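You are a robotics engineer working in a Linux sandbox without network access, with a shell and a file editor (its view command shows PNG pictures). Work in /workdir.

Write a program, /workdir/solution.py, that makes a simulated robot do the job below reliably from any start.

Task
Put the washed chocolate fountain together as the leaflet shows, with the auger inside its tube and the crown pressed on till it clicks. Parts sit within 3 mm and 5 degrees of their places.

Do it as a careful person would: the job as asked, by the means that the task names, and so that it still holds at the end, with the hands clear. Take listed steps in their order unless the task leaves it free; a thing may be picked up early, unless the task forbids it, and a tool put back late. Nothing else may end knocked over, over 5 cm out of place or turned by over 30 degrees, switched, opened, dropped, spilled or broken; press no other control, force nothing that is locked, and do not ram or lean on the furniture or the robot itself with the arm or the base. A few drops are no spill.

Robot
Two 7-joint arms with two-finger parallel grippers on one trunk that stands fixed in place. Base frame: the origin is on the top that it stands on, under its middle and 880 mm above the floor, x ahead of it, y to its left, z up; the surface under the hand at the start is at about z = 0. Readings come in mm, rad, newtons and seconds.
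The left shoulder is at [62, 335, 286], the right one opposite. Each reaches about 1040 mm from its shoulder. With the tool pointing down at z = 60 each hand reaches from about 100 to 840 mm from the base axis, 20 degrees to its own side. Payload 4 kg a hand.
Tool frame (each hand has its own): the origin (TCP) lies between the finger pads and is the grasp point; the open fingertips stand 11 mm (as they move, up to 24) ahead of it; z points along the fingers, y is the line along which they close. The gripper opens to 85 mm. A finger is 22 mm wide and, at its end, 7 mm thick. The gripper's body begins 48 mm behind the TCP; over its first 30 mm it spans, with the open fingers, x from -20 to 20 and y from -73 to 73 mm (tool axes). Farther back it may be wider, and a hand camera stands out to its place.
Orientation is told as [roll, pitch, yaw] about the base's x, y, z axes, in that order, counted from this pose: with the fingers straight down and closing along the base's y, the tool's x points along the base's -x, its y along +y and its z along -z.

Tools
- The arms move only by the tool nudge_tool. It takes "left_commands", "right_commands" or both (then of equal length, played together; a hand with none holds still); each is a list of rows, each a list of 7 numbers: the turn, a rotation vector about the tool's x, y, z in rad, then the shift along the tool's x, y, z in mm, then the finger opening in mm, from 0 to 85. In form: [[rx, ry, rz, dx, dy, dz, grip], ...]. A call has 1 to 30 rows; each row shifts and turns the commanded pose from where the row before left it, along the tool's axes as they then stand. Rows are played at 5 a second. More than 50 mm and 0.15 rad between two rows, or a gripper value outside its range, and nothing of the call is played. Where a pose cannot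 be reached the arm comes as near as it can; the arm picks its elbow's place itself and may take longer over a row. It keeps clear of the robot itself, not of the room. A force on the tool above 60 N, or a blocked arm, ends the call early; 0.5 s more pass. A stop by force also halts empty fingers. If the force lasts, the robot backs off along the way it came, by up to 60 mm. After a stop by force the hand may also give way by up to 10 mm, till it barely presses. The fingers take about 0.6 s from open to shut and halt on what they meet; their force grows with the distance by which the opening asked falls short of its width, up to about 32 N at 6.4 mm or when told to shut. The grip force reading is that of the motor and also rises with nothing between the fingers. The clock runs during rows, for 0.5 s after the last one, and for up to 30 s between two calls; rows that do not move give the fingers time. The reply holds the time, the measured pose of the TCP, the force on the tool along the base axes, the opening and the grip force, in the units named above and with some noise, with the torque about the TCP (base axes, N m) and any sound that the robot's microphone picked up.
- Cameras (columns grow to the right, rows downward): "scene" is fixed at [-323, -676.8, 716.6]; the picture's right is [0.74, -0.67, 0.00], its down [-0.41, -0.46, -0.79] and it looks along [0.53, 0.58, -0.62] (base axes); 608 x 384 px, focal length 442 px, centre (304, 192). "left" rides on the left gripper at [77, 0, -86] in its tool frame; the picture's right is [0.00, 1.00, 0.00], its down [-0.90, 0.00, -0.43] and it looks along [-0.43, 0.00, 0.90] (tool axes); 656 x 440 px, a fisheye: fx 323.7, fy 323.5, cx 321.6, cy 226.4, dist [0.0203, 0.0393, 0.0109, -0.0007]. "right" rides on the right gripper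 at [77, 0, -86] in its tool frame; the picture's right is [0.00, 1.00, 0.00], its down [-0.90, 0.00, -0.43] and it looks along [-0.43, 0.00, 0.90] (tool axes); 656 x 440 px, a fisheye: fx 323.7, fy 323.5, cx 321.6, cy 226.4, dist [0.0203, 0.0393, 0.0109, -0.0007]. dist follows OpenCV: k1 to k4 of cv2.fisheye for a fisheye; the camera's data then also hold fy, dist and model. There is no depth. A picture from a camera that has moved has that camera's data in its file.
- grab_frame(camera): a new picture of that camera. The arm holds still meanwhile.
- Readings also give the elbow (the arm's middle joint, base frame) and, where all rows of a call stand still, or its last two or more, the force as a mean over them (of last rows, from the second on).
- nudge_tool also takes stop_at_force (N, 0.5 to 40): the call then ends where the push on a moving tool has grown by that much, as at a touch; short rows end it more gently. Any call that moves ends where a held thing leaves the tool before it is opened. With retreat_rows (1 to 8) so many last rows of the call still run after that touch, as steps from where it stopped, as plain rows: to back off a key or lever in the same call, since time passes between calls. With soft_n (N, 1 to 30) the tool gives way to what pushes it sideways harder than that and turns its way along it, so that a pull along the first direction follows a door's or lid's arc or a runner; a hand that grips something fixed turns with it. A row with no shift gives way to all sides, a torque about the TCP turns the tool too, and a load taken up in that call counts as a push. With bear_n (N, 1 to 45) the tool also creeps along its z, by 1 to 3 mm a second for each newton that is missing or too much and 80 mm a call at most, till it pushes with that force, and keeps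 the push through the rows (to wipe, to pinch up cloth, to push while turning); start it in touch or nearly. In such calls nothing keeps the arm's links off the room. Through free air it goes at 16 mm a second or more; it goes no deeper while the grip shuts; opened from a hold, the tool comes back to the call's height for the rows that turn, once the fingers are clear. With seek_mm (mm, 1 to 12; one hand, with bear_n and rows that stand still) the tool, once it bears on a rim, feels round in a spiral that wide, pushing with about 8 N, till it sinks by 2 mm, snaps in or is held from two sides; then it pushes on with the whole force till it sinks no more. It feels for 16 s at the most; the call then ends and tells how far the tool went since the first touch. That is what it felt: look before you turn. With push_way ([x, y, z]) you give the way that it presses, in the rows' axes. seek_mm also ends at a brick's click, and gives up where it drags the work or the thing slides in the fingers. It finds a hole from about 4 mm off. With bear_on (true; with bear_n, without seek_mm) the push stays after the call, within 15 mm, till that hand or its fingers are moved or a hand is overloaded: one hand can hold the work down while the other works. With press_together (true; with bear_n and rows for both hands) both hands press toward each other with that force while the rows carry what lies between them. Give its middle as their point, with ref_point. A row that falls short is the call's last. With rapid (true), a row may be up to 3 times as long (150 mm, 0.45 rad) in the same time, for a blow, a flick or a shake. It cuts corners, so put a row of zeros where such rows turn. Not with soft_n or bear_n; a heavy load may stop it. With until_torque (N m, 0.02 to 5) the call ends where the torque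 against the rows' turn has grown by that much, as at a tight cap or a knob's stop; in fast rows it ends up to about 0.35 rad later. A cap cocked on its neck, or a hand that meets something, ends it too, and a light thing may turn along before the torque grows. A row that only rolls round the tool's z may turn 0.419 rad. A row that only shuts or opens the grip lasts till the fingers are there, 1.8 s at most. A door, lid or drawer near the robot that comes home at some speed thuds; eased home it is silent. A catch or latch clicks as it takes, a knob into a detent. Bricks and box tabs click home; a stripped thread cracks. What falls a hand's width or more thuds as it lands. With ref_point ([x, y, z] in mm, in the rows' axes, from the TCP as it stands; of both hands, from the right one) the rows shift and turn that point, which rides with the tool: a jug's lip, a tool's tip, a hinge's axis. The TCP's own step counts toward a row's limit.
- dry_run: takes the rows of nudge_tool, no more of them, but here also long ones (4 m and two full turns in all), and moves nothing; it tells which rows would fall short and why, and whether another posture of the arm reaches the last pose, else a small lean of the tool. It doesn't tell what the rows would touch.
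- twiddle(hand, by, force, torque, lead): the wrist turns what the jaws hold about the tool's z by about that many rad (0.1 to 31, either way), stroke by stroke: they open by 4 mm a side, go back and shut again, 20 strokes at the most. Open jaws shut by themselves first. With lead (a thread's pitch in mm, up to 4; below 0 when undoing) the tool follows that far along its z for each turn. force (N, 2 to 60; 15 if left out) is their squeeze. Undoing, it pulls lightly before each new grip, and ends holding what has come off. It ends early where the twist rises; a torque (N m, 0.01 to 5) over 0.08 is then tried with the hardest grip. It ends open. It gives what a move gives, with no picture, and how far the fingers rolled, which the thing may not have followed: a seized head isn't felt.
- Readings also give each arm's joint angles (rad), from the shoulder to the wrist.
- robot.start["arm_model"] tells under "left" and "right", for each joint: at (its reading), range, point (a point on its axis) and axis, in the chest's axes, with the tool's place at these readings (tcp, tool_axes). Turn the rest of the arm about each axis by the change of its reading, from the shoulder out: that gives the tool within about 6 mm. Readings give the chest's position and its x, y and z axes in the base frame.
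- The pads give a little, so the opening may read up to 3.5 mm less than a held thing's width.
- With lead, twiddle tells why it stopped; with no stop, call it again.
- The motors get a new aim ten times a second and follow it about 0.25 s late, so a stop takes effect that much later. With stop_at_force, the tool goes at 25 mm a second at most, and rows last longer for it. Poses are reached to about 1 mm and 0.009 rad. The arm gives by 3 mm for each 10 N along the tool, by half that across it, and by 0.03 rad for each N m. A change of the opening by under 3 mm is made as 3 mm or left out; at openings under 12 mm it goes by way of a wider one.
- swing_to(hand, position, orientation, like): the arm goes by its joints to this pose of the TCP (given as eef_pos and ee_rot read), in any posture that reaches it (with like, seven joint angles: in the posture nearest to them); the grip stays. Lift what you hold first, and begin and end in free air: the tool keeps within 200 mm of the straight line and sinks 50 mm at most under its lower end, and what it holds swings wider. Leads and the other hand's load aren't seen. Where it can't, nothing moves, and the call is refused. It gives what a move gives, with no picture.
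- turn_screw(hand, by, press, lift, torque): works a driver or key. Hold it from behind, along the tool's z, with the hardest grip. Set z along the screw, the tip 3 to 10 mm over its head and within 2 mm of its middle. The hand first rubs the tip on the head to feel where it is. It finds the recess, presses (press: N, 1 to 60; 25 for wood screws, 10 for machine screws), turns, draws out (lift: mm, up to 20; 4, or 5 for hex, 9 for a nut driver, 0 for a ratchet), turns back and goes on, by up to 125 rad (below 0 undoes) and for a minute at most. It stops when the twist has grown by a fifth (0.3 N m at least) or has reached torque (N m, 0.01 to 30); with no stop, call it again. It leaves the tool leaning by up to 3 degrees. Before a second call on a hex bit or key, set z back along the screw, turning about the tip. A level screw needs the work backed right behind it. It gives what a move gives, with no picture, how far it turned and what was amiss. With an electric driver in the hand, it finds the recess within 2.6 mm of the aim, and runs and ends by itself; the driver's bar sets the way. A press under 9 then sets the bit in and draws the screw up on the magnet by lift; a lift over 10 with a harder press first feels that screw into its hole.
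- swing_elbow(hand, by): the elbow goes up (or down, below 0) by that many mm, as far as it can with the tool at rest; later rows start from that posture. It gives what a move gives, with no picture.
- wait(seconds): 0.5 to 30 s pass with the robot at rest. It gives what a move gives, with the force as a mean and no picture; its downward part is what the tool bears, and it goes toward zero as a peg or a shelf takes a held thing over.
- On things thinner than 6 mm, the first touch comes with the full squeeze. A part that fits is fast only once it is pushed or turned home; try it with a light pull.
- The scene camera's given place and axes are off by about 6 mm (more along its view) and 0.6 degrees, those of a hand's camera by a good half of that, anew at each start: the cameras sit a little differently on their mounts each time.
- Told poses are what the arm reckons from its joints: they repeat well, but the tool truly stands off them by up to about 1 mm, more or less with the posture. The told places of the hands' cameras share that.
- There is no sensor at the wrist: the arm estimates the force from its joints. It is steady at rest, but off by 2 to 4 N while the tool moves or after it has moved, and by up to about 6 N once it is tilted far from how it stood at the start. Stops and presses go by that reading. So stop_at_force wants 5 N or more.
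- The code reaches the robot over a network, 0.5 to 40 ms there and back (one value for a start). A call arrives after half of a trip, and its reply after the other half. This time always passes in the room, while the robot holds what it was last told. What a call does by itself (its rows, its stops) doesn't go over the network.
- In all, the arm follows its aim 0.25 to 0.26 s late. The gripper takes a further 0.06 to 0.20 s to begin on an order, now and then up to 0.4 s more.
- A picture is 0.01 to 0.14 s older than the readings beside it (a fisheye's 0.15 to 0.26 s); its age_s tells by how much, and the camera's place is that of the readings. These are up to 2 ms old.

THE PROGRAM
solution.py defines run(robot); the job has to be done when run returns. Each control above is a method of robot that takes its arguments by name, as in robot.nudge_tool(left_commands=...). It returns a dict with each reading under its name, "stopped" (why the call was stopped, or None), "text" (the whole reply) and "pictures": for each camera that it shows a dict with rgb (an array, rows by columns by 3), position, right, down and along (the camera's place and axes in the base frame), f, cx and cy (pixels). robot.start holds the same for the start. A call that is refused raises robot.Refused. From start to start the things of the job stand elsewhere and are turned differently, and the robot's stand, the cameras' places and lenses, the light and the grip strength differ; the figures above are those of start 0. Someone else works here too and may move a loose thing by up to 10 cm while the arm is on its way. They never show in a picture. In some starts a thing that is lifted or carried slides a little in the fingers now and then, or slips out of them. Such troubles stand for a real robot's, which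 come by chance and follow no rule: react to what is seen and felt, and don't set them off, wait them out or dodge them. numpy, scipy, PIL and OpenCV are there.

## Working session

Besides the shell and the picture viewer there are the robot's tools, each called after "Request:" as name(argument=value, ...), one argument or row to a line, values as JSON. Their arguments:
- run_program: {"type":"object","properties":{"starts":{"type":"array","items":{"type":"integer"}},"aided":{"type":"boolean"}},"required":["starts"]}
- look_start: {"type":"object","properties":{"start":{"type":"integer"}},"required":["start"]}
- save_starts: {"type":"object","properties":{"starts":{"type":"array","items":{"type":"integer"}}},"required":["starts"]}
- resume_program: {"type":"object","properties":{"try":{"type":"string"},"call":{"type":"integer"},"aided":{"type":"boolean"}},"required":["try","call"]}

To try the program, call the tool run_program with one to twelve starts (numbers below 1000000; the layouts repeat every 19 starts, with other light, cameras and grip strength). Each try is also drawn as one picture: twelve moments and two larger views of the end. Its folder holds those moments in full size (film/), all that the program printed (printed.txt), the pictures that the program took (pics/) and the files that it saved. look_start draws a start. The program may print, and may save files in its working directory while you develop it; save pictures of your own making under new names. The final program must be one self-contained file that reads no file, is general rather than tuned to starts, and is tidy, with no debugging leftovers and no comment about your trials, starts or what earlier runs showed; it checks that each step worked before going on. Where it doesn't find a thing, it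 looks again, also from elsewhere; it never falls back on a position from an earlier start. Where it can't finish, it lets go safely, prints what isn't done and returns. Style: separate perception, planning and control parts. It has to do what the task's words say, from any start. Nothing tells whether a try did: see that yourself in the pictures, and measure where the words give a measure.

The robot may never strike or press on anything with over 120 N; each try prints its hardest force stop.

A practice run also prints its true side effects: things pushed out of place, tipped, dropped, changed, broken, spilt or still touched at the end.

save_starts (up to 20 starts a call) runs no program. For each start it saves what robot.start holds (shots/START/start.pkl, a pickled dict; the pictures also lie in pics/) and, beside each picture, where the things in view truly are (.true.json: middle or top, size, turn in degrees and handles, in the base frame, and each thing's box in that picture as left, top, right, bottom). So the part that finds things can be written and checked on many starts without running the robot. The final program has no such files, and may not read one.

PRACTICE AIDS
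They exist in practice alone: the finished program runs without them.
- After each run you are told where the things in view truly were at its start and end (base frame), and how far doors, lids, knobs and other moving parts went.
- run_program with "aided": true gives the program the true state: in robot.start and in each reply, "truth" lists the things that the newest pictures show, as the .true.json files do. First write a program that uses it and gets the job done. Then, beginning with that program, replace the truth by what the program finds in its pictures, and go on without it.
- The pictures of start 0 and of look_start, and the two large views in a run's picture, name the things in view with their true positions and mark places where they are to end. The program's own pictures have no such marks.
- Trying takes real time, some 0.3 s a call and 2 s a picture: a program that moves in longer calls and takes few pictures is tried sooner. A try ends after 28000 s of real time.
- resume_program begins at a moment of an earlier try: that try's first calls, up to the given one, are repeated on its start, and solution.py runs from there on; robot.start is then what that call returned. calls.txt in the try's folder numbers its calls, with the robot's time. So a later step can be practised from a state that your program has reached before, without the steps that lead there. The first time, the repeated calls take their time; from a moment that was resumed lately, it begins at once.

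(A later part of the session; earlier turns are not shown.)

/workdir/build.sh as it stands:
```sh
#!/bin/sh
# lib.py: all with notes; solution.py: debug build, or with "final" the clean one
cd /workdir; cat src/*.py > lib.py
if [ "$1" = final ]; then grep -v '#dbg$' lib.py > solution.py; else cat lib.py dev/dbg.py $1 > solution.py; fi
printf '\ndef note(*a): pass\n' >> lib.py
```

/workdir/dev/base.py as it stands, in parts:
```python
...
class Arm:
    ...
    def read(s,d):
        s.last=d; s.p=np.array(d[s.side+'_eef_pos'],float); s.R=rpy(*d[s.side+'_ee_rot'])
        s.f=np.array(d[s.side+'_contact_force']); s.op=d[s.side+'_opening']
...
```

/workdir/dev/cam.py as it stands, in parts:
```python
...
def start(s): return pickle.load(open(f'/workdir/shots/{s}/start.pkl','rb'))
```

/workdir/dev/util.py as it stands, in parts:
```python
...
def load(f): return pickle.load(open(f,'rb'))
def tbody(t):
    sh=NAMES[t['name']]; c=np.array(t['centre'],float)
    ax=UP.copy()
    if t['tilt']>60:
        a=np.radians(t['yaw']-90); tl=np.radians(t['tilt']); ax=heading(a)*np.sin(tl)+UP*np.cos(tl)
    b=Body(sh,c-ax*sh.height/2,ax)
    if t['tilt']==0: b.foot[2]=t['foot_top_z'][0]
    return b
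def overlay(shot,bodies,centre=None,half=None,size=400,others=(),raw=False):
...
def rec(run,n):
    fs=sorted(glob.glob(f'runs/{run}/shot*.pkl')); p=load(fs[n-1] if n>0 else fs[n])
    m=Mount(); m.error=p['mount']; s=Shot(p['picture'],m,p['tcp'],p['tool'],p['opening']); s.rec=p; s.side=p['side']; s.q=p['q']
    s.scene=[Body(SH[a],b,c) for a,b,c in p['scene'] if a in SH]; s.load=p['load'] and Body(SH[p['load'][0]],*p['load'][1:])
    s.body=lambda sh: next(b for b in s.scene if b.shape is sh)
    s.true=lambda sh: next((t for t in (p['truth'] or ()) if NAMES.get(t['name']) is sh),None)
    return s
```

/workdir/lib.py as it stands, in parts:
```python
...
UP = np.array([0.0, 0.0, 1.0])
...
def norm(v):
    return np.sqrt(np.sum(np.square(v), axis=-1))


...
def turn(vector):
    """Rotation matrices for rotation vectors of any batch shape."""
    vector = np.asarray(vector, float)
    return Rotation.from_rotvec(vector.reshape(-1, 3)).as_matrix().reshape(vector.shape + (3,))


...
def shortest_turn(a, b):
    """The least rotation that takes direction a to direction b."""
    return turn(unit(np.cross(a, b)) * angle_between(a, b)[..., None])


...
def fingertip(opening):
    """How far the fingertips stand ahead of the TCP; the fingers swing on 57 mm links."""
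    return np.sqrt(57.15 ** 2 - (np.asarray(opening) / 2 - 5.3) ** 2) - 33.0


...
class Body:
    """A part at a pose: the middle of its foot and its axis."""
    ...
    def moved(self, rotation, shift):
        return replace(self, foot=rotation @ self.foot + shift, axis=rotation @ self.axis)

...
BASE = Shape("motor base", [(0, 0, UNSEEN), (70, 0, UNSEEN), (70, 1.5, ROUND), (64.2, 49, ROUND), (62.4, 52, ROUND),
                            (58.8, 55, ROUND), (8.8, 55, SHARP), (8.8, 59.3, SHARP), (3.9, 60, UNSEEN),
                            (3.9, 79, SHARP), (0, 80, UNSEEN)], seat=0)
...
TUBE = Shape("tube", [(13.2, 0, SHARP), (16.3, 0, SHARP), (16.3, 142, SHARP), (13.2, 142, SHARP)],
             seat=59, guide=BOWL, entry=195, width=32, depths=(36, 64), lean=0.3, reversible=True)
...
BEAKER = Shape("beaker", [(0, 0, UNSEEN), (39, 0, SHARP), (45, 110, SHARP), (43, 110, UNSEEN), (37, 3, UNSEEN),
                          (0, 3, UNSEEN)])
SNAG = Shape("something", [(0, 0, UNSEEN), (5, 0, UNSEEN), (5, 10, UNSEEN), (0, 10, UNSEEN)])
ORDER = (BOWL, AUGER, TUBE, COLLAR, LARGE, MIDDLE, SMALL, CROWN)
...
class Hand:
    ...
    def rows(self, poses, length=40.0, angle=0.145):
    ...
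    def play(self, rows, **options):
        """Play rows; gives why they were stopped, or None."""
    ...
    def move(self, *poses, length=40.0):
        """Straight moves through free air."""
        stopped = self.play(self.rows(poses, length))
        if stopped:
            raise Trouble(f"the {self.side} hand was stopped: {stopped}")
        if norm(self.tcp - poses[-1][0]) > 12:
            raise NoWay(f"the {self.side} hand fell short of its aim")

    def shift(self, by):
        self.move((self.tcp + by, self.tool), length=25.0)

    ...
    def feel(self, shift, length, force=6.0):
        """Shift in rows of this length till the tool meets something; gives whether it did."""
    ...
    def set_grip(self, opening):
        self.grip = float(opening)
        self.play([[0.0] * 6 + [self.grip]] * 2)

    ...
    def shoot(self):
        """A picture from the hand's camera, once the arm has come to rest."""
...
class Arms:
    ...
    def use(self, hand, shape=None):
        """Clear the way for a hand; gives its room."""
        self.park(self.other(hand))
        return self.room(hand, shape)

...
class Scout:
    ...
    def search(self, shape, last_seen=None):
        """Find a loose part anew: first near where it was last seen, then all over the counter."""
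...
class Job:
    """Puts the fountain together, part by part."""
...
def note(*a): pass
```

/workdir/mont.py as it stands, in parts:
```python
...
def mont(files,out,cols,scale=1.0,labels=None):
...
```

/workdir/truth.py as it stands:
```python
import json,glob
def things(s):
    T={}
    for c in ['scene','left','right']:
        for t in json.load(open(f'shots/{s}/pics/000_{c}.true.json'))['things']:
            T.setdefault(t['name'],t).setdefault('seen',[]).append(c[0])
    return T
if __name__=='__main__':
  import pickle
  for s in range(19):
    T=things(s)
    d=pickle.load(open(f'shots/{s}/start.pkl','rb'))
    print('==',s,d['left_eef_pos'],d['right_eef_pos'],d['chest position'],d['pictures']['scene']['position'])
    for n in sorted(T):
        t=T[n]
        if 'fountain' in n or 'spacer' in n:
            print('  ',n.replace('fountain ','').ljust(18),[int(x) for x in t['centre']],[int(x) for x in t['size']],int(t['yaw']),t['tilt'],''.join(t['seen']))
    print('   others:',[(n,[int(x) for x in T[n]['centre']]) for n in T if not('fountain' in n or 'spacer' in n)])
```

```bash
cd /workdir; grep -n -A6 "PICK tube" runs/012_start0/log.txt | head -20 | cut -c1-120;  grep -n -A6 "PICK tube" runs/012_start12/log.txt | head -20| cut -c1-120; grep -n -A6 "PICK tube" runs/012_start4/log.txt | head -20| cut -c1-120; cat mont.py; grep -h -o '"name": "fountain tube"[^}]*' shots/*/pics/000_scene.true.json | cut -c24-130
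```

```text
99:188 PICK tube right cost 3.96 lean 1.05 depth 36 toward [-0.1,0.2,-1.0]
100-188   shot 24 right wall 365
101-188 seen <tub 0.62 [203.2,-475.5,16.3] t90.0 err[1.2,-1.5,0.3] T90> [1.5,0.7,-0.0]
102-190   shot 25 right wall 369
103-190 seen <tub 0.59 [203.0,-475.5,16.4] t90.0 err[1.0,-1.5,0.4] T90> [-0.2,0.0,0.1]
104-194 feel [20.4,23.9,-48.3] -> [20.0,24.4,-48.4] F [-0.2,-0.5,1.7] False
105-194 at grip [0.3,0.6,0.1]
--
117:226 PICK tube right cost 1.48 lean 0.40 depth 36 toward [0.3,-1.0,0.0]
118-227   shot 28 right wall 412
119-227 seen <tub 0.37 [288.7,-272.4,71.8] t2.1 err[0.7,-4.4,0.8]> [-1.4,-2.5,-0.9]
120-228   shot 29 right wall 414
121-228 seen <tub 0.45 [288.8,-270.1,71.0] t0.0 err[0.8,-2.1,-0.0]> [0.1,2.3,-0.8]
122-232 feel [5.4,-21.8,-52.6] -> [4.6,-21.4,-53.6] F [-0.7,0.9,-1.2] False
123-232 at grip [-0.9,0.6,0.6]
44:116 PICK tube left cost 5.00 lean 1.30 depth 36 toward [0.1,-0.3,-1.0]
45-117   shot 12 left wall 237
46-117 seen <tub 0.55 [249.1,-228.6,40.8] t73.2 err[-0.9,0.4,1.8] T106> [-0.5,0.9,1.2]
47-119   shot 13 left wall 241
48-119 seen <tub 0.50 [249.0,-228.7,40.5] t73.7 err[-1.0,0.3,1.5] T106> [-0.2,-0.1,-0.3]
49-123 feel [1.1,-0.8,-57.8] -> [1.4,-0.2,-57.9] F [-2.5,0.0,0.2] False
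50-123 at grip [-0.4,-0.5,0.1]
--
130:265 PICK tube right cost 2.12 lean 0.40 depth 36 toward [0.9,0.5,0.0]
131-266   shot 29 right wall 454
132-266 seen <tub 0.37 [334.7,-483.8,71.0] t0.0 err[-0.3,-0.8,-0.0] T180> [-0.4,-2.4,0.2]
133-267   shot 30 right wall 457
134-267 seen <tub 0.47 [335.1,-484.2,69.2] t0.4 err[0.1,-1.2,-1.8] T180> [0.4,-0.4,-1.8]
135-271 feel [18.8,11.1,-52.1] -> [19.2,10.5,-51.7] F [-2.5,-0.1,2.0] False
136-271 at grip [0.2,0.8,-0.4]
98:171 PICK tube right cost 3.66 lean 1.05 depth 36 toward [-0.0,0.0,-1.0]
99-172   shot 24 right wall 345
100-172 seen <tub 0.58 [276.7,-517.9,16.3] t90.0 err[0.7,0.1,0.3] T90> [0.7,1.1,-0.1]
101-173   shot 25 right wall 349
102-173 seen <tub 0.58 [276.6,-518.1,16.3] t90.0 err[0.6,-0.1,0.3] T90> [-0.1,-0.1,0.0]
103-177 feel [9.5,27.3,-49.7] -> [9.2,27.6,-49.6] F [1.0,-1.6,1.0] False
104-177 at grip [-0.2,0.4,0.0]
--
114:210 PICK tube right cost 1.73 lean 0.40 depth 36 toward [0.3,-1.0,0.0]
115-210   shot 28 right wall 397
116-210 seen <tub 0.42 [290.6,-268.4,71.0] t0.0 err[0.6,-1.4,-0.0]> [0.3,1.2,-0.3]
117-212   shot 29 right wall 400
118-212 seen <tub 0.53 [290.5,-268.1,71.0] t0.0 err[0.5,-1.1,-0.0]> [-0.1,0.4,-0.0]
119-216 feel [5.7,-21.7,-52.7] -> [6.4,-22.0,-52.5] F [0.1,-0.6,0.6] False
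120-216 at grip [0.5,-0.6,0.0]
import sys,cv2,numpy as np
def mont(files,out,cols,scale=1.0,labels=None):
    ims=[cv2.imread(f) if isinstance(f,str) else f for f in files]
    ims=[cv2.resize(i,None,fx=scale,fy=scale,interpolation=cv2.INTER_AREA if scale<1 else cv2.INTER_CUBIC) for i in ims]
    h=max(i.shape[0] for i in ims);w=max(i.shape[1] for i in ims)
    rows=(len(ims)+cols-1)//cols
    M=np.zeros((rows*h,cols*w,3),np.uint8)
    for k,i in enumerate(ims):
        r,c=divmod(k,cols);M[r*h:r*h+i.shape[0],c*w:c*w+i.shape[1]]=i
        if labels: cv2.putText(M,str(labels[k]),(c*w+4,r*h+16),0,0.5,(0,255,255),1,cv2.LINE_AA)
    cv2.imwrite(out,M)
if __name__=='__main__':
    mont(sys.argv[4:],sys.argv[1],int(sys.argv[2]),float(sys.argv[3]),[f.split('/')[-1][:-4] for f in sys.argv[4:]])
, "centre": [202.0, -474.0, 16.0], "size": [33.0, 33.0, 142.0], "yaw": -66.0, "tilt": 90, "foot_top_z": [-7
, "centre": [426.0, -321.0, 71.0], "size": [33.0, 33.0, 142.0], "yaw": 88.0, "tilt": 0, "foot_top_z": [0.0,
, "centre": [394.0, -338.0, 71.0], "size": [33.0, 33.0, 142.0], "yaw": -16.0, "tilt": 0, "foot_top_z": [0.0
, "centre": [363.0, -534.0, 16.0], "size": [33.0, 33.0, 142.0], "yaw": 12.0, "tilt": 90, "foot_top_z": [-7.
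, "centre": [250.0, -229.0, 39.0], "size": [33.0, 33.0, 142.0], "yaw": 18.0, "tilt": 106, "foot_top_z": [-1
, "centre": [336.0, -426.0, 71.0], "size": [33.0, 33.0, 142.0], "yaw": 141.0, "tilt": 0, "foot_top_z": [0.0
, "centre": [324.0, -466.0, 79.0], "size": [33.0, 33.0, 142.0], "yaw": -178.0, "tilt": 0, "foot_top_z": [8.
, "centre": [350.0, -355.0, 79.0], "size": [33.0, 33.0, 142.0], "yaw": 117.0, "tilt": 0, "foot_top_z": [8.0
, "centre": [343.0, -539.0, 17.0], "size": [33.0, 33.0, 142.0], "yaw": 178.0, "tilt": 90, "foot_top_z": [-5
, "centre": [298.0, -435.0, 79.0], "size": [33.0, 33.0, 142.0], "yaw": -101.0, "tilt": 0, "foot_top_z": [8.
, "centre": [352.0, -483.0, 71.0], "size": [33.0, 33.0, 142.0], "yaw": 52.0, "tilt": 0, "foot_top_z": [0.0,
, "centre": [265.0, -317.0, 71.0], "size": [33.0, 33.0, 142.0], "yaw": -1.0, "tilt": 0, "foot_top_z": [0.0,
, "centre": [285.0, -342.0, 71.0], "size": [33.0, 33.0, 142.0], "yaw": 109.0, "tilt": 0, "foot_top_z": [0.0
, "centre": [276.0, -518.0, 16.0], "size": [33.0, 33.0, 142.0], "yaw": 161.0, "tilt": 90, "foot_top_z": [-4
, "centre": [354.0, -387.0, 71.0], "size": [33.0, 33.0, 142.0], "yaw": 139.0, "tilt": 0, "foot_top_z": [0.0
, "centre": [361.0, -280.0, 71.0], "size": [33.0, 33.0, 142.0], "yaw": 10.0, "tilt": 0, "foot_top_z": [0.0,
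, "centre": [307.0, -512.0, 17.0], "size": [33.0, 33.0, 142.0], "yaw": 0.0, "tilt": 90, "foot_top_z": [-1.0
, "centre": [366.0, -436.0, 16.0], "size": [33.0, 33.0, 142.0], "yaw": 25.0, "tilt": 90, "foot_top_z": [-7.
, "centre": [381.0, -401.0, 79.0], "size": [33.0, 33.0, 142.0], "yaw": 107.0, "tilt": 0, "foot_top_z": [8.0
```

```bash
cd /workdir; cat > dev/v1.py <<'E'
from util import *
ims=[]
for run,n in (('012_start0',24),('012_start4',24),('012_start12',12)):
    for k in (0,1,2):
        s=rec(run,n+k)
        b=s.load.moved(s.axes,s.tcp) if s.load else s.body(TUBE)
        ims.append(overlay(s,[],b.middle,90,440,raw=True))
mont(ims,'v/a.png',3)
E
PYTHONPATH=dev python3 dev/v1.py
```

```text
Traceback (most recent call last):
  File "/workdir/dev/v1.py", line 1, in <module>
    from util import *
  File "/workdir/dev/util.py", line 3, in <module>
    from lib import *
  File "/workdir/lib.py", line 13, in <module>
    import cv2
ModuleNotFoundError: No module named 'cv2'
```

View /workdir/v/a.png

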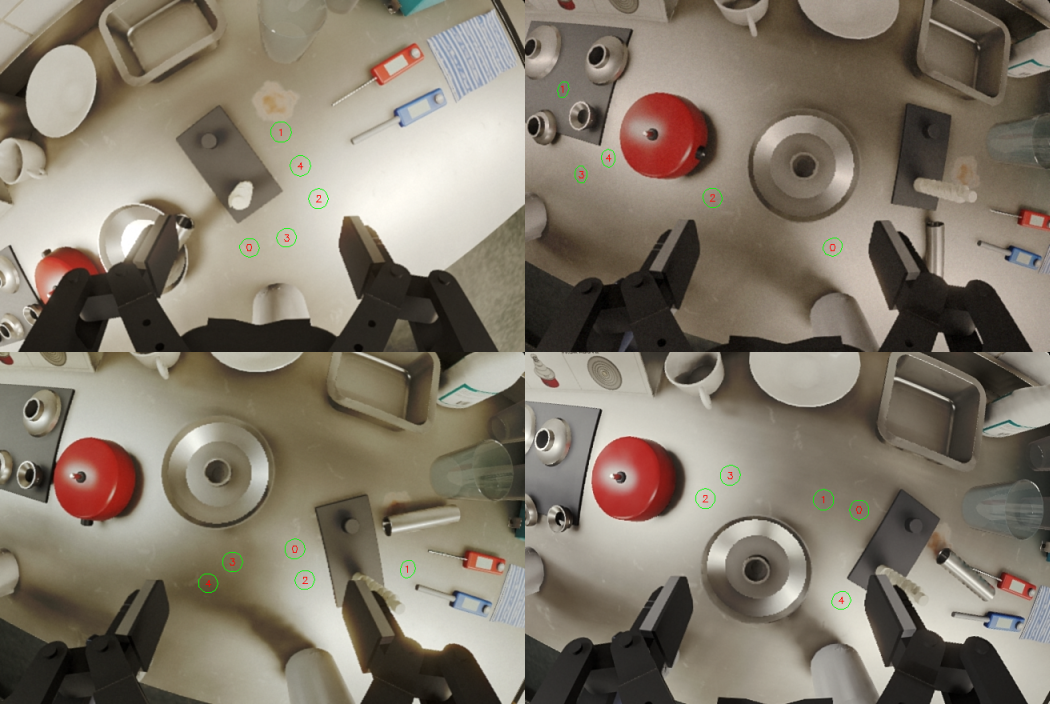

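```bash
cd /workdir; echo $PYTHONPATH; python3 dev/v1.py
```

```text
(no output)
```

View /workdir/v/a.png

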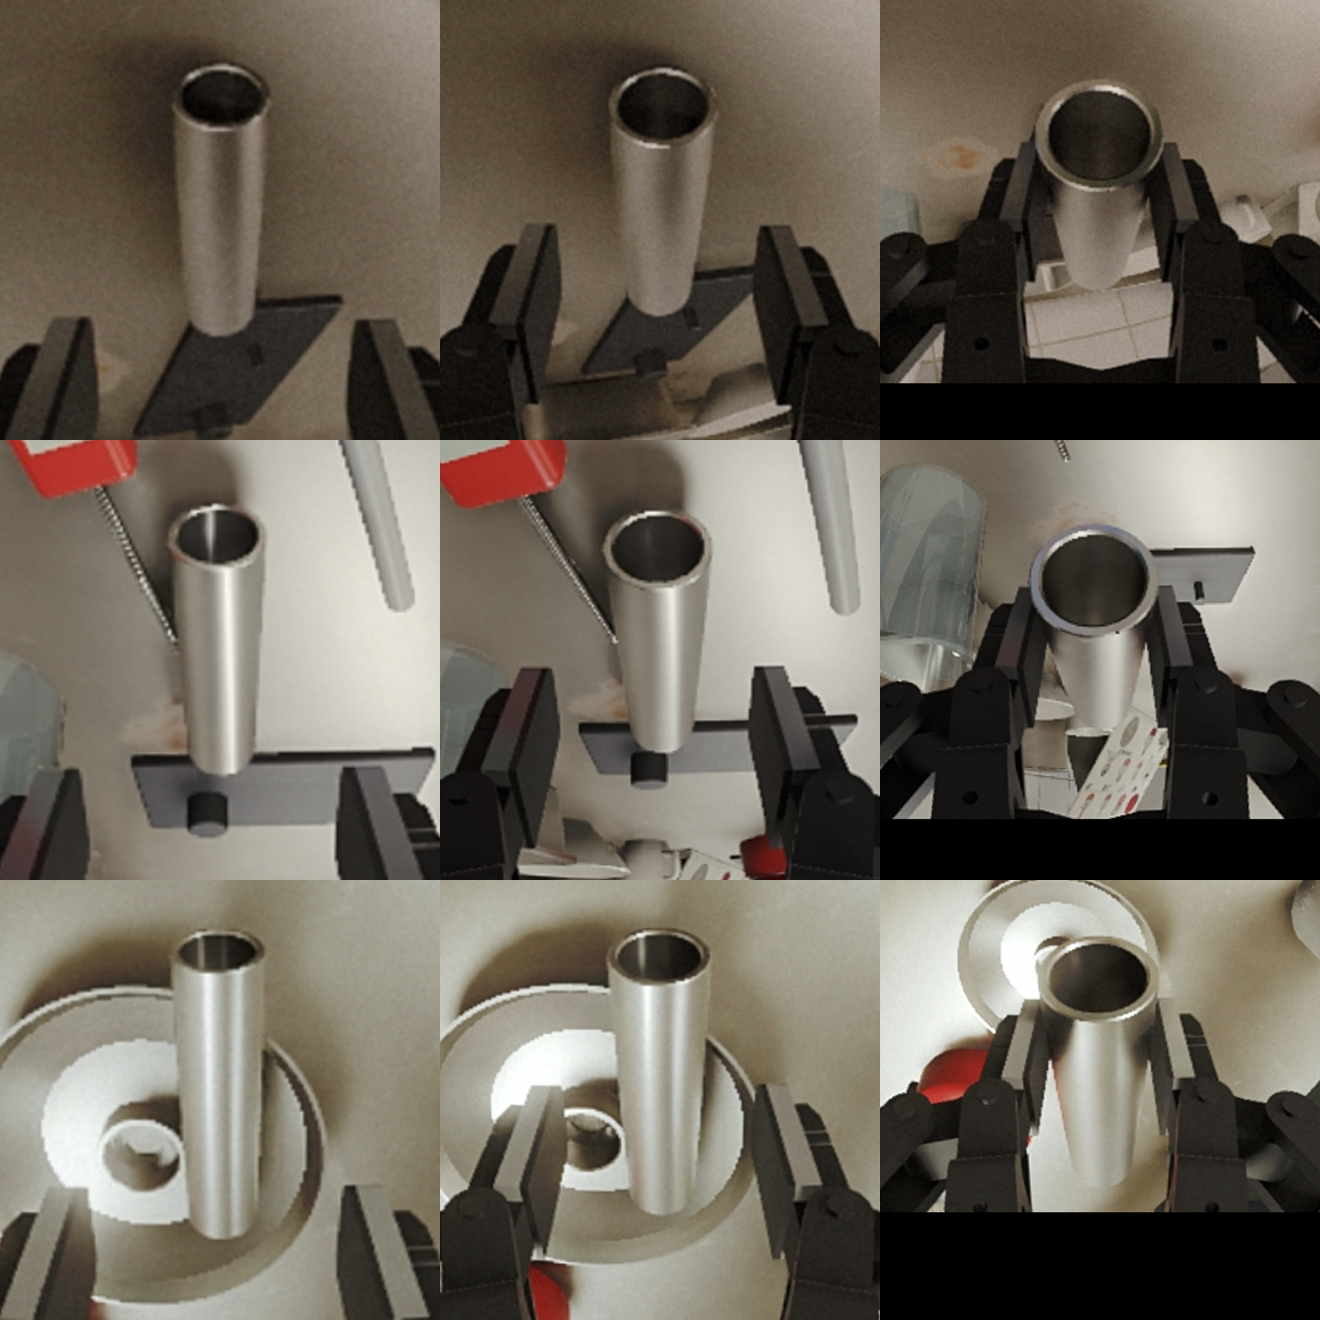

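```bash
cd /workdir; tail -32 runs/012_start12/calls.txt | cut -c1-150; cat dev/e7.py; cat dev/ed.py; grep -n -A14 "PICK crown" runs/012_start12/log.txt | cut -c1-200;  grep -n -A14 "PICK crown" runs/012_start0/log.txt | cut -c1-200; ls runs/012_start12/shot*.pkl | tail -1
```

```text
286 460.7 s nudge_tool
287 461.0 s grab_frame
288 462.3 s nudge_tool
289 462.7 s grab_frame
290 463.7 s nudge_tool
291 465.9 s nudge_tool
292 467.7 s nudge_tool
293 469.2 s nudge_tool
294 469.6 s grab_frame
295 471.8 s nudge_tool
296 473.2 s nudge_tool
297 473.6 s grab_frame
298 474.9 s nudge_tool
299 475.6 s nudge_tool
300 476.0 s grab_frame
301 476.8 s nudge_tool
302 477.5 s nudge_tool
303 478.2 s nudge_tool
304 478.9 s nudge_tool
305 480.4 s nudge_tool
306 481.1 s nudge_tool
307 482.2 s nudge_tool
308 483.8 s nudge_tool
309 485.3 s nudge_tool
310 486.8 s nudge_tool
311 488.3 s nudge_tool
312 489.4 s nudge_tool
313 489.8 s grab_frame
314 493.0 s nudge_tool
315 494.9 s nudge_tool
316 497.0 s nudge_tool
317 499.5 s swing_to
def run(robot):
    w0=time.time()
    T={t['name']:t for t in robot.start['truth']}
    H={s:Hand(robot,s) for s in ('left','right')}
    def room(h): return Room(h.chain,[],H['left' if h.side=='right' else 'right'].outline(),Room.ABOVE_ALL)
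    for h in H.values():
        if h.tcp[0]>270: h.move((np.r_[270,h.tcp[1:]],h.tool))
    h=H['right']; h.travel(room(h),plan_parking(room(h),h.q,h.balls))
    base=np.array(T['fountain motor base']['centre'],float)
    for side,sg in (('left',1),('right',-1)):
        h=H[side]
        for c,d,az in (((290,sg*420,0),400,sg*0.4),((290,sg*170,0),400,sg*-0.3),(base,290,sg*-1.7),(base,290,sg*0.4)):
            try: h.travel(room(h),plan_view(room(h),h.q,h.balls,np.array(c,float),d,az))
            except Trouble as e: print(e); continue
            h.shoot()
        if side=='left': h.travel(room(h),plan_parking(room(h),h.q,h.balls))
    print('wall',w0,time.time())
def sub(f,a,b,n=1):
    f='/workdir/'+f; s=open(f).read(); assert a in s,(f,a); open(f,'w').write(s.replace(a,b) if n==0 else s.replace(a,b,n))
def between(f,a,b,new):
    f='/workdir/'+f; s=open(f).read(); i=s.index(a); j=s.index(b,i) if b else len(s); open(f,'w').write(s[:i]+new+s[j:])
272:460 PICK crown left cost 0.69 lean 0.20 depth 16 toward [-0.2,1.0,0.0]
273-461   shot 60 left wall 705
274-461 seen <cro 0.68 [262.0,181.3,19.4] t0.0 err[1.0,0.3,-0.6]> [0.9,0.9,-0.3]
275-462   shot 61 left wall 708
276-462 seen <cro 0.74 [262.1,181.5,20.9] t0.4 err[1.1,0.5,0.9]> [0.0,0.2,1.5]
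277-466 feel [-1.5,8.2,-34.7] -> [-0.8,8.5,-35.1] F [-0.8,1.0,1.1] False
278-466 at grip [0.1,0.7,0.4]
279-468 gripped 49.70 [-0.8,1.1,1.1] [0.2,0.5,0.3]
280-469   shot 62 left wall 717
281-469 load <cro 0.37 [263.6,184.3,117.5] t1.5 err[0.6,2.3,6.5]> change [1.6,1.3,2.5] [-1.1,0.0,-0.2]
282-469 CARRY aside [-49.2,0.0,-8.8] [0.3]
283-473   travel left #0 0.62 rad 4.0s tcp [258.9,-30.6,250.0] q [1.7,0.4,0.7,1.6,-0.1,1.3,-2.0] qerr 0.08
284-473   shot 63 left wall 723
285-473 load <cro 0.42 [262.2,-27.4,227.4] t1.6 err[2.2,1.6,3.4] T1> change [-0.5,0.0,2.8] [-1.6,-0.0,-0.3]
286-473 marker <bow 0.70 [286.4,16.5,70.7] t0.0 err[1.4,0.5,-0.3]> [-0.1,0.5,-0.4]
254:418 PICK crown left cost 1.00 lean 0.20 depth 16 toward [0.0,1.0,0.0]
255-418   shot 58 left wall 640
256-418 seen <cro 0.72 [289.7,200.1,19.4] t0.0 err[0.7,0.1,-0.6]> [-0.5,0.8,0.0]
257-420   shot 59 left wall 643
258-420 seen <cro 0.81 [289.5,200.1,19.5] t0.0 err[0.5,0.1,-0.5]> [-0.2,-0.0,0.1]
259-423 feel [-0.0,7.6,-34.8] -> [0.0,8.1,-34.3] F [0.9,0.1,0.5] False
260-423 at grip [0.6,-0.0,-0.4]
261-425 gripped 50.20 [1.0,0.2,0.5] [0.4,-0.2,-0.3]
262-427   shot 60 left wall 651
263-427 load <cro 0.62 [288.9,200.9,119.9] t0.1 err[0.9,-0.1,0.9]> change [0.1,0.1,-0.4] [-0.1,0.0,-0.0]
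264-427 CARRY aside [-49.0,0.0,-9.8] [0.3]
265-432   travel left #0 0.62 rad 5.0s tcp [265.2,-19.3,247.6] q [1.6,0.4,0.6,1.6,-0.0,1.3,-2.0] qerr 0.20
266-432   shot 61 left wall 658
267-432 load <cro 0.50 [266.2,-16.7,229.9] t0.3 err[0.2,-0.7,0.9]> change [-0.4,-0.6,-0.2] [-0.1,-0.0,-0.0]
268-432 marker <bow 0.63 [290.7,25.4,70.7] t0.0 err[-0.3,-0.6,-0.3]> [0.2,-0.3,-0.5]
runs/012_start12/shot065.pkl
```

View /workdir/runs/012_start12/film.png

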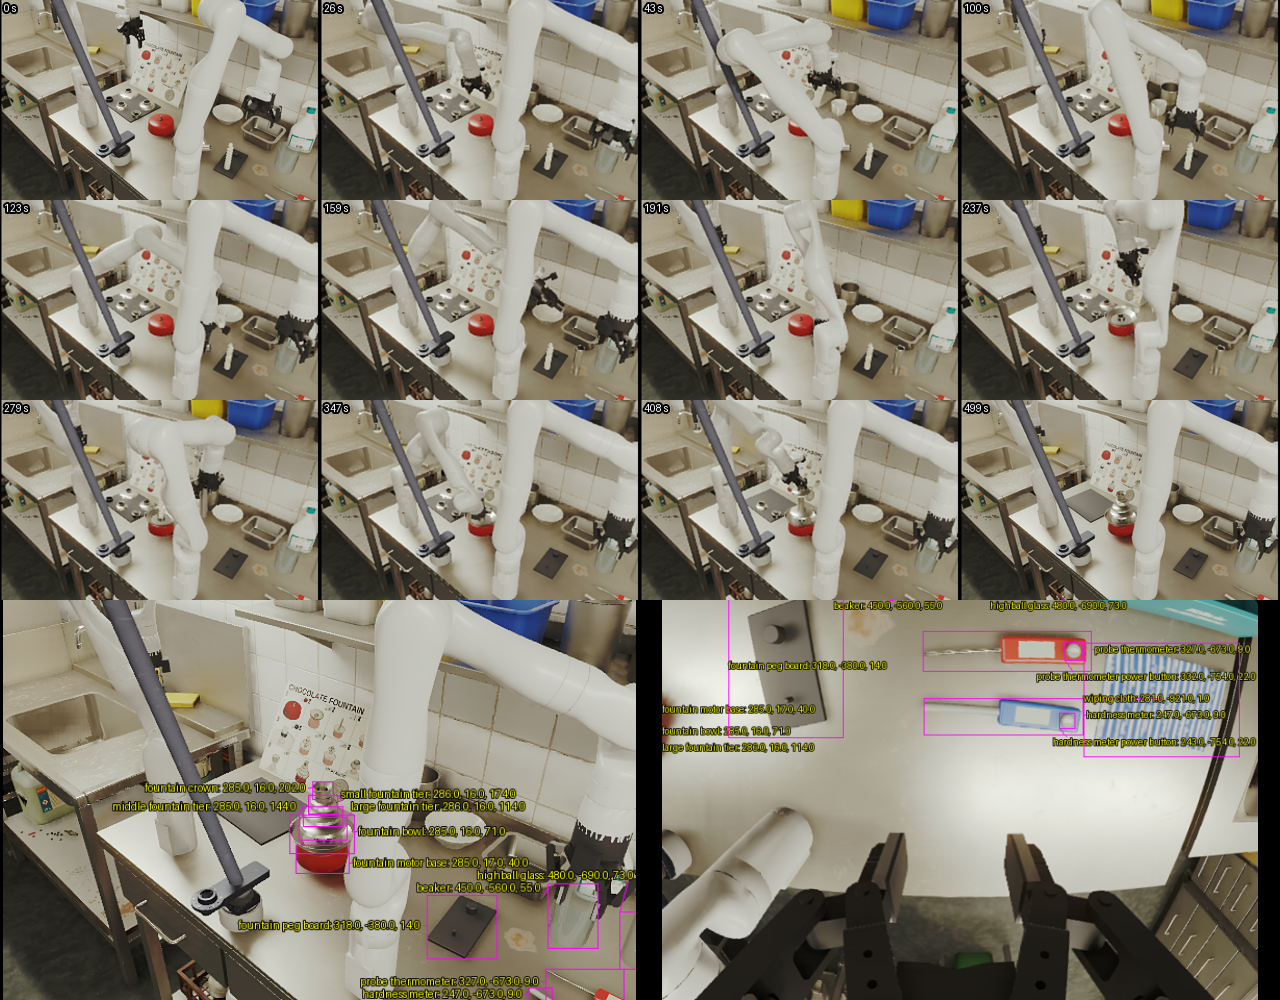

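```bash
cd /workdir; cat > dev/mkres.py <<'E'
"""python dev/mkres.py RUN SHOT body.py -> dev/res.py : restores the program's state of that shot (dev only)"""
import sys,pickle,base64,glob,re
sys.path.insert(0,'/workdir')
run,n,body=sys.argv[1],int(sys.argv[2]),sys.argv[3]
st=int(re.search(r'start(\d+)',run).group(1))
fs=sorted(glob.glob(f'/workdir/runs/{run}/shot*.pkl'))[:n]
recs=[pickle.load(open(f,'rb')) for f in fs]
mounts={r['side']:r['mount'].tolist() for r in recs}
p=recs[-1]
d=pickle.load(open(f'/workdir/shots/{st%19}/start.pkl','rb'))
import json,numpy as np
am=json.loads(json.dumps(d['arm_model'],default=lambda a:np.asarray(a).tolist()))
out=f'''
_AM={am!r}
_MOUNTS={mounts!r}
_SCENE={[(a,b.tolist(),c.tolist()) for a,b,c in p['scene']]!r}
_LOAD={(p['side'],p['load'] and (p['load'][0],p['load'][1].tolist(),p['load'][2].tolist()))!r}
def restore(robot,nstack):
    robot.start.setdefault('arm_model',_AM)
    job=Job(robot); SH={{s.name:s for s in (BASE,BEAKER,SNAG,*ORDER)}}
    bs=[Body(SH[a],np.array(b),np.array(c)) for a,b,c in _SCENE]
    job.scene.stack=bs[:nstack]; job.scene.loose={{b.shape:b for b in bs[nstack:] if b.shape in ORDER}}; job.scene.crockery=[b for b in bs[nstack:] if b.shape not in ORDER]
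    for h in job.arms.hands:
        h.mount.error=np.array(_MOUNTS[h.side]); h.parked=abs(h.tcp[1])>600
        if h.side==_LOAD[0] and _LOAD[1]: h.load=Body(SH[_LOAD[1][0]],np.array(_LOAD[1][1]),np.array(_LOAD[1][2])); h.grip=0.
    return job
'''+open(body).read()+'''
def run(robot):
    try: trial(robot)
    except Exception: note('CRASH',traceback.format_exc()[-900:]); print('CRASH',traceback.format_exc()[-300:])
'''
open('/workdir/dev/res.py','w').write(out)
E
cat > dev/e8.py <<'E'
def trial(robot):
    job=restore(robot,8); h=job.arms.hands[0]
    c=np.array([285.3,16.2,0]) + [0.8,0,0]
    tool=shortest_turn(h.tool[:,2],-UP)@h.tool
    h.set_grip(40)
    h.move((c+UP*(213+fingertip(40)+10),tool))
    h.feel(-20*UP,2.0)
    for f in (10,20,30,40,45):
        h.play([[0.0]*6+[h.grip]]*8,bear_n=f)
        print(f,h.tcp,h.force,h.tcp[2]-fingertip(h.opening),[l for l in h.reply['text'].split('\n') if 'heard' in l], [k for k in h.reply if 'sound' in k or 'heard' in k])
    h.shift(40*UP); h.shoot()
    print(sorted(h.reply))
E
python3 dev/mkres.py 012_start12 65 dev/e8.py && ./build.sh dev/res.py
```

```text
(no output)
```

Request:
resume_program(
  try="012_start12",
  call=313,
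  aided=true,
)

```text
start 12: the program ran to its end; ended at 507 s after 9 calls; force stops 0; side effects: none; picture: runs/013_start12/film.png
truly, at the start (base frame, mm): fountain motor base middle [285.0, 17.0, 40.0], turned 97.0 degrees; fountain bowl middle [267.0, -180.0, 16.0], turned 77.0 degrees; fountain auger middle [273.0, -385.0, 76.0], turned -83.0 degrees; fountain tube middle [250.0, -229.0, 39.0], turned 18.0 degrees; spacer collar middle [258.0, 418.0, 18.0], turned -94.0 degrees; large fountain tier middle [388.0, 394.0, 23.0], turned -7.0 degrees; middle fountain tier middle [373.0, 214.0, 23.0], turned -94.0 degrees; small fountain tier middle [260.0, 307.0, 23.0], turned -94.0 degrees; fountain crown middle [261.0, 181.0, 20.0], turned 10.0 degrees; beaker middle [450.0, -560.0, 55.0], turned -90.0 degrees; fountain peg board middle [318.0, -380.0, 14.0], turned -83.0 degrees; small shallow steel pan middle [560.0, -400.0, 33.0], turned -90.0 degrees; spray bottle middle [620.0, -560.0, 135.0], turned 110.0 degrees; highball glass middle [480.0, -690.0, 73.0], turned -90.0 degrees; chocolate fountain leaflet middle [580.0, 287.0, 133.0], turned -89.0 degrees; probe thermometer middle [327.0, -673.0, 9.0], turned -86.0 degrees
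truly, at the end (base frame, mm): fountain motor base middle [285.0, 17.0, 40.0], turned 97.0 degrees; fountain bowl middle [285.0, 16.0, 71.0], turned -180.0 degrees; fountain auger middle [285.0, 17.0, 127.0], turned 2.0 degrees; fountain tube middle [286.0, 16.0, 130.0], turned -18.0 degrees; large fountain tier middle [286.0, 16.0, 114.0], turned -42.0 degrees; middle fountain tier middle [285.0, 16.0, 144.0], turned -164.0 degrees; small fountain tier middle [286.0, 16.0, 174.0], turned -165.0 degrees; fountain crown middle [285.0, 16.0, 202.0], turned -48.0 degrees; hardness meter middle [247.0, -673.0, 9.0], turned -93.0 degrees; hardness meter power button middle [243.0, -754.0, 22.0], slid to -0.0 (shut 0.0, open 4.0); probe thermometer middle [327.0, -673.0, 9.0], turned -86.0 degrees; probe thermometer power button middle [332.0, -754.0, 22.0], slid to -0.0 (shut 0.0, open 4.0); coffee cup middle [518.0, -47.0, 33.0], turned -148.0 degrees; beaker middle [450.0, -560.0, 55.0], turned -90.0 degrees; highball glass middle [480.0, -690.0, 73.0], turned -90.0 degrees; fountain tier board middle [325.0, 302.0, 4.0], turned -94.0 degrees
truly, parts that move: hardness meter power button slides from 0 (shut) to 4 (open) mm: -0 at the start, -0 to -0 on the way, -0 at the end; probe thermometer power button slides from 0 (shut) to 4 (open) mm: -0 at the start, -0 to -0 on the way, -0 at the end; fork drawer slides from 0 (shut) to 368 (open) mm: 0 at the start, 0 to 0 on the way, 0 at the end; spoon drawer slides from 0 (shut) to 368 (open) mm: 0 at the start, 0 to 0 on the way, 0 at the end
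10 [286.6  15.5 236.3] [-2.9  1.   9.6] 214.1130450196788 [] []
20 [286.5  15.4 236.7] [-4.1  3.4 19.8] 214.17955331591793 [] []
30 [286.8  15.4 236.3] [-3.5  3.4 28.9] 214.00696246361574 [] []
40 [287.2  15.2 236.1] [-5.1  5.7 41.4] 213.8729006736729 [] []
45 [287.4  14.5 236.5] [-5.9  5.2 47.5] 214.20696246361572 [] []
CRASH ~^^^^^^^^^^^^^^^^^^^^^^^^^^^^^^^^^^^^^^^^^
  File "solution.py", line 1214, in move
    raise Trouble(f"the {self.side} hand was stopped: {stopped}")
<run_path>.Trouble: the left hand was stopped: stopped in row 2 (left hand): the held thing left the tool; the commanded pose is now the measured one
```

```bash
cd /workdir; cat > dev/e8.py <<'E'
def trial(robot):
    job=restore(robot,8); h=job.arms.hands[0]
    def tr():
        h.shoot(); return {t['name'][:14]:(t['centre'],t['tilt']) for t in h.reply['truth'] if 'crown' in t['name'] or 'tube' in t['name'] or 'small f' in t['name']}
    print(tr())
    c=job.scene.stack[3].top*[1,1,0]
    tool=shortest_turn(h.tool[:,2],-UP)@h.tool
    h.set_grip(65)
    h.move((c+UP*(213+fingertip(50)+10),tool))
    h.move((c+UP*(213+fingertip(50)-14),tool),length=10)
    h.set_grip(0); print(h.opening,h.force)
    for k in range(4):
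        r=h.play(h.rows([(h.tcp+2*UP,h.tool)])+[[0.]*6+[0.]]*3)
        print(h.tcp,h.force,r,[l for l in h.reply['text'].split('\n') if 'heard' in l])
    print(tr())
    print(sorted(h.reply))
E
python3 dev/mkres.py 012_start12 65 dev/e8.py && ./build.sh dev/res.py; tail -12 runs/012_start0/calls.txt
```

```text
285 439.0 s nudge_tool
286 440.2 s nudge_tool
287 441.7 s nudge_tool
288 443.2 s nudge_tool
289 444.8 s nudge_tool
290 446.3 s nudge_tool
291 447.4 s nudge_tool
292 447.8 s grab_frame
293 450.2 s nudge_tool
294 452.3 s nudge_tool
295 454.2 s nudge_tool
296 456.6 s nudge_tool
```

Request:
resume_program(
  try="012_start12",
  call=313,
  aided=true,
)

```text
start 12: the program ran to its end; ended at 502 s after 10 calls; force stops 0; side effects: cf crown is still touched; picture: runs/014_start12/film.png
truly, at the start (base frame, mm): fountain motor base middle [285.0, 17.0, 40.0], turned 97.0 degrees; fountain bowl middle [267.0, -180.0, 16.0], turned 77.0 degrees; fountain auger middle [273.0, -385.0, 76.0], turned -83.0 degrees; fountain tube middle [250.0, -229.0, 39.0], turned 18.0 degrees; spacer collar middle [258.0, 418.0, 18.0], turned -94.0 degrees; large fountain tier middle [388.0, 394.0, 23.0], turned -7.0 degrees; middle fountain tier middle [373.0, 214.0, 23.0], turned -94.0 degrees; small fountain tier middle [260.0, 307.0, 23.0], turned -94.0 degrees; fountain crown middle [261.0, 181.0, 20.0], turned 10.0 degrees; beaker middle [450.0, -560.0, 55.0], turned -90.0 degrees; fountain peg board middle [318.0, -380.0, 14.0], turned -83.0 degrees; small shallow steel pan middle [560.0, -400.0, 33.0], turned -90.0 degrees; spray bottle middle [620.0, -560.0, 135.0], turned 110.0 degrees; highball glass middle [480.0, -690.0, 73.0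], turned -90.0 degrees; chocolate fountain leaflet middle [580.0, 287.0, 133.0], turned -89.0 degrees; probe thermometer middle [327.0, -673.0, 9.0], turned -86.0 degrees
truly, at the end (base frame, mm): fountain motor base middle [285.0, 17.0, 40.0], turned 97.0 degrees; fountain bowl middle [285.0, 16.0, 71.0], turned -180.0 degrees; fountain auger middle [285.0, 17.0, 127.0], turned 2.0 degrees; fountain tube middle [286.0, 16.0, 130.0], turned -18.0 degrees; large fountain tier middle [286.0, 16.0, 114.0], turned -41.0 degrees; middle fountain tier middle [285.0, 16.0, 144.0], turned -163.0 degrees; small fountain tier middle [286.0, 16.0, 174.0], turned -165.0 degrees; fountain crown middle [286.0, 16.0, 206.0], turned -44.0 degrees; hardness meter middle [247.0, -673.0, 9.0], turned -93.0 degrees; hardness meter power button middle [243.0, -754.0, 22.0], slid to -0.0 (shut 0.0, open 4.0); coffee cup middle [518.0, -47.0, 33.0], turned -148.0 degrees; probe thermometer middle [327.0, -673.0, 9.0], turned -86.0 degrees; probe thermometer power button middle [332.0, -754.0, 22.0], slid to -0.0 (shut 0.0, open 4.0); beaker middle [450.0, -560.0, 55.0], turned -90.0 degrees; highball glass middle [480.0, -690.0, 73.0], turned -90.0 degrees; fountain tier board middle [325.0, 302.0, 4.0], turned -94.0 degrees
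truly, parts that move: hardness meter power button slides from 0 (shut) to 4 (open) mm: -0 at the start, -0 to -0 on the way, -0 at the end; probe thermometer power button slides from 0 (shut) to 4 (open) mm: -0 at the start, -0 to -0 on the way, -0 at the end
{'fountain tube': ([286.0, 16.0, 130.0], 180), 'small fountain': ([286.0, 16.0, 174.0], 0), 'fountain crown': ([286.0, 16.0, 202.0], 0)}
48.1 [-1.6 -0.1  1.9]
[286.6  16.8 221.1] [-0.8  0.   0.6] None []
[286.8  16.7 223.2] [-0.3 -0.1  1.4] None []
[286.7  17.  225. ] [ 0.7 -0.5 -1.1] None []
[286.6  16.9 226.9] [-0.5 -0.4 -0.7] None []
{'fountain tube': ([286.0, 16.0, 130.0], 180), 'small fountain': ([286.0, 16.0, 174.0], 0), 'fountain crown': ([286.0, 16.0, 206.0], 0)}
['chest axes', 'chest position', "left joints allow a turn about the tool's z of", 'left_contact_force', 'left_ee_rot', 'left_eef_pos', 'left_elbow', 'left_grasp_force', 'left_joint angles', 'left_mean force', 'left_moment', 'left_opening', 'pictures', 'right_contact_force', 'right_ee_rot', 'right_eef_pos', 'right_elbow', 'right_grasp_force', 'right_joint angles', 'right_mean force', 'right_moment', 'right_opening', 'stopped', 'text', 'time_s', 'truth']
```

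```bash
cd /workdir; cat > dev/v2.py <<'E'
from util import *
import matplotlib; matplotlib.use('Agg')
E
cat > dev/v2.py <<'E'
from util import *
ims=[]
for st in range(19):
    T={}
    for f in glob.glob(f'shots/{st}/pics/*.true.json'):
        for t in json.load(open(f))['things']: T[t['name']]=t
    tb=tbody(T['fountain tube']); bd=T['fountain peg board']; c=np.array(bd['centre']); au=np.array(T['fountain auger']['centre'])
    R=turn(UP*np.radians(bd['yaw']))
    L=lambda p:((p-c)@R)[:2].round()
    print(st,'tilt',T['fountain tube']['tilt'],'auger',L(au),au[2],T['fountain auger']['tilt'],'foot',L(tb.foot),'top',L(tb.top),'bowl',L(np.array(T['fountain bowl']['centre'])),'board',c[:2],bd['yaw'],'d auger foot/top',norm((tb.foot-au)[:2]).round(),norm((tb.top-au)[:2]).round(),'d board',norm((tb.foot-c)[:2]).round(),norm((tb.top-c)[:2]).round())
E
python3 dev/v2.py
```

```text
0 tilt 90 auger [  0. -44.] 76.0 0 foot [  42. -106.] top [  86. -241.] bowl [-199.  -47.] board [ 368. -392.] -84.0 d auger foot/top 75.0 215.0 d board 114.0 256.0
1 tilt 0 auger [  1. -45.] 76.0 0 foot [-132.   72.] top [-132.   72.] bowl [-237. -117.] board [ 338. -443.] -97.0 d auger foot/top 177.0 177.0 d board 150.0 150.0
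2 tilt 0 auger [ -0. -45.] 76.0 0 foot [-94. -25.] top [-94. -25.] bowl [-230.   29.] board [ 287. -412.] -92.0 d auger foot/top 96.0 96.0 d board 98.0 98.0
3 tilt 0 auger [ -0. -45.] 76.0 0 foot [-82. -77.] top [-82. -77.] bowl [-236. -106.] board [ 361. -425.] -91.0 d auger foot/top 88.0 88.0 d board 113.0 113.0Traceback (most recent call last):
  File "/workdir/dev/v2.py", line 7, in <module>
    tb=tbody(T['fountain tube']); bd=T['fountain peg board']; c=np.array(bd['centre']); au=np.array(T['fountain auger']['centre'])
                                     ~^^^^^^^^^^^^^^^^^^^^^^
KeyError: 'fountain peg board'
```

```bash
cd /workdir; cat > dev/v2.py <<'E'
from util import *
ims=[]
for st in range(19):
    T={}
    for f in sorted(glob.glob(f'runs/*_start{st}/shot00[1-9].pkl')):
        for t in load(f)['truth'] or (): T[t['name']]=t
    for f in glob.glob(f'shots/{st}/pics/*.true.json'):
        for t in json.load(open(f))['things']: T[t['name']]=t
    if 'fountain peg board' not in T: print(st,'no board'); continue
    tb=tbody(T['fountain tube']); bd=T['fountain peg board']; c=np.array(bd['centre']); au=np.array(T['fountain auger']['centre'])
    R=turn(UP*np.radians(bd['yaw']))
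    L=lambda p:((p-c)@R)[:2].round()
    print(st,'tilt',T['fountain tube']['tilt'],'auger',L(au),T['fountain auger']['tilt'],'foot',L(tb.foot),'top',L(tb.top),'bowl',L(np.array(T['fountain bowl']['centre'])),'board',c[:2],bd['yaw'],'d auger',norm((tb.foot-au)[:2]).round(),norm((tb.top-au)[:2]).round(),'d board',norm((tb.foot-c)[:2]).round(),norm((tb.top-c)[:2]).round())
E
python3 dev/v2.py
```

```text
0 tilt 90 auger [  0. -44.] 0 foot [  42. -106.] top [  86. -241.] bowl [-199.  -47.] board [ 368. -392.] -84.0 d auger 75.0 215.0 d board 114.0 256.0
1 tilt 0 auger [  1. -45.] 0 foot [-132.   72.] top [-132.   72.] bowl [-237. -117.] board [ 338. -443.] -97.0 d auger 177.0 177.0 d board 150.0 150.0
2 tilt 0 auger [ -0. -45.] 0 foot [-94. -25.] top [-94. -25.] bowl [-230.   29.] board [ 287. -412.] -92.0 d auger 96.0 96.0 d board 98.0 98.0
3 tilt 0 auger [ -0. -45.] 0 foot [-82. -77.] top [-82. -77.] bowl [-236. -106.] board [ 361. -425.] -91.0 d auger 88.0 88.0 d board 113.0 113.0
4 tilt 90 auger [  0. -45.] 0 foot [223.  29.] top [81. 34.] bowl [-176. -143.] board [ 290. -363.] -107.0 d auger 235.0 114.0 d board 225.0 88.0
5 tilt 0 auger [ -0. -45.] 0 foot [-107.   93.] top [-107.   93.] bowl [-211.  -64.] board [ 252. -485.] -95.0 d auger 174.0 174.0 d board 141.0 141.0
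6 tilt 0 auger [  0. -45.] 0 foot [-110.   57.] top [-110.   57.] bowl [-270.  -51.] board [ 306. -391.] -89.0 d auger 150.0 150.0 d board 124.0 124.0
7 tilt 90 auger [  1. -45.] 0 foot [ 69. -10.] top [211.  -5.] bowl [-194.  -99.] board [ 319. -372.] -92.0 d auger 77.0 215.0 d board 70.0 211.0
8 tilt 90 auger [  0. -45.] 0 foot [62. 28.] top [203.  18.] bowl [-175.  170.] board [ 282. -331.] -61.0 d auger 95.0 212.0 d board 68.0 204.0
9 tilt 0 auger [ -0. -45.] 0 foot [40. 52.] top [40. 52.] bowl [-204.   14.] board [ 317. -386.] -66.0 d auger 105.0 105.0 d board 66.0 66.0
10 tilt 0 auger [  0. -46.] 0 foot [-97.  41.] top [-97.  41.] bowl [-267.   -4.] board [ 371. -441.] -80.0 d auger 130.0 130.0 d board 106.0 106.0
11 tilt 90 auger [  0. -44.] 0 foot [ 64. -13.] top [206. -18.] bowl [-240.   -9.] board [ 345. -399.] -76.0 d auger 72.0 208.0 d board 66.0 207.0
12 tilt 106 auger [ -1. -45.] 0 foot [-225.  -62.] top [-91. -36.] bowl [-205.  -26.] board [ 318. -380.] -83.0 d auger 225.0 91.0 d board 234.0 98.0
13 tilt 0 auger [  0. -45.] 0 foot [78. 13.] top [78. 13.] bowl [-190.  -81.] board [ 322. -348.] -89.0 d auger 97.0 97.0 d board 79.0 79.0
14 tilt 0 auger [  0. -45.] 0 foot [23. 18.] top [23. 18.] bowl [-226.  -12.] board [ 306. -443.] -89.0 d auger 67.0 67.0 d board 29.0 29.0
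15 tilt 0 auger [ -0. -45.] 0 foot [-38.  53.] top [-38.  53.] bowl [-214.   63.] board [ 317. -411.] -66.0 d auger 105.0 105.0 d board 65.0 65.0
16 tilt 90 auger [  1. -45.] 0 foot [206.  20.] top [64. 23.] bowl [-210.  -34.] board [ 324. -404.] -91.0 d auger 215.0 92.0 d board 207.0 68.0
17 tilt 0 auger [  0. -45.] 0 foot [21.  0.] top [21.  0.] bowl [-171.  -73.] board [ 302. -414.] -102.0 d auger 50.0 50.0 d board 21.0 21.0
18 tilt 0 auger [ -0. -45.] 0 foot [83. 22.] top [83. 22.] bowl [-182.  -72.] board [ 330. -400.] -90.0 d auger 107.0 107.0 d board 86.0 86.0
```

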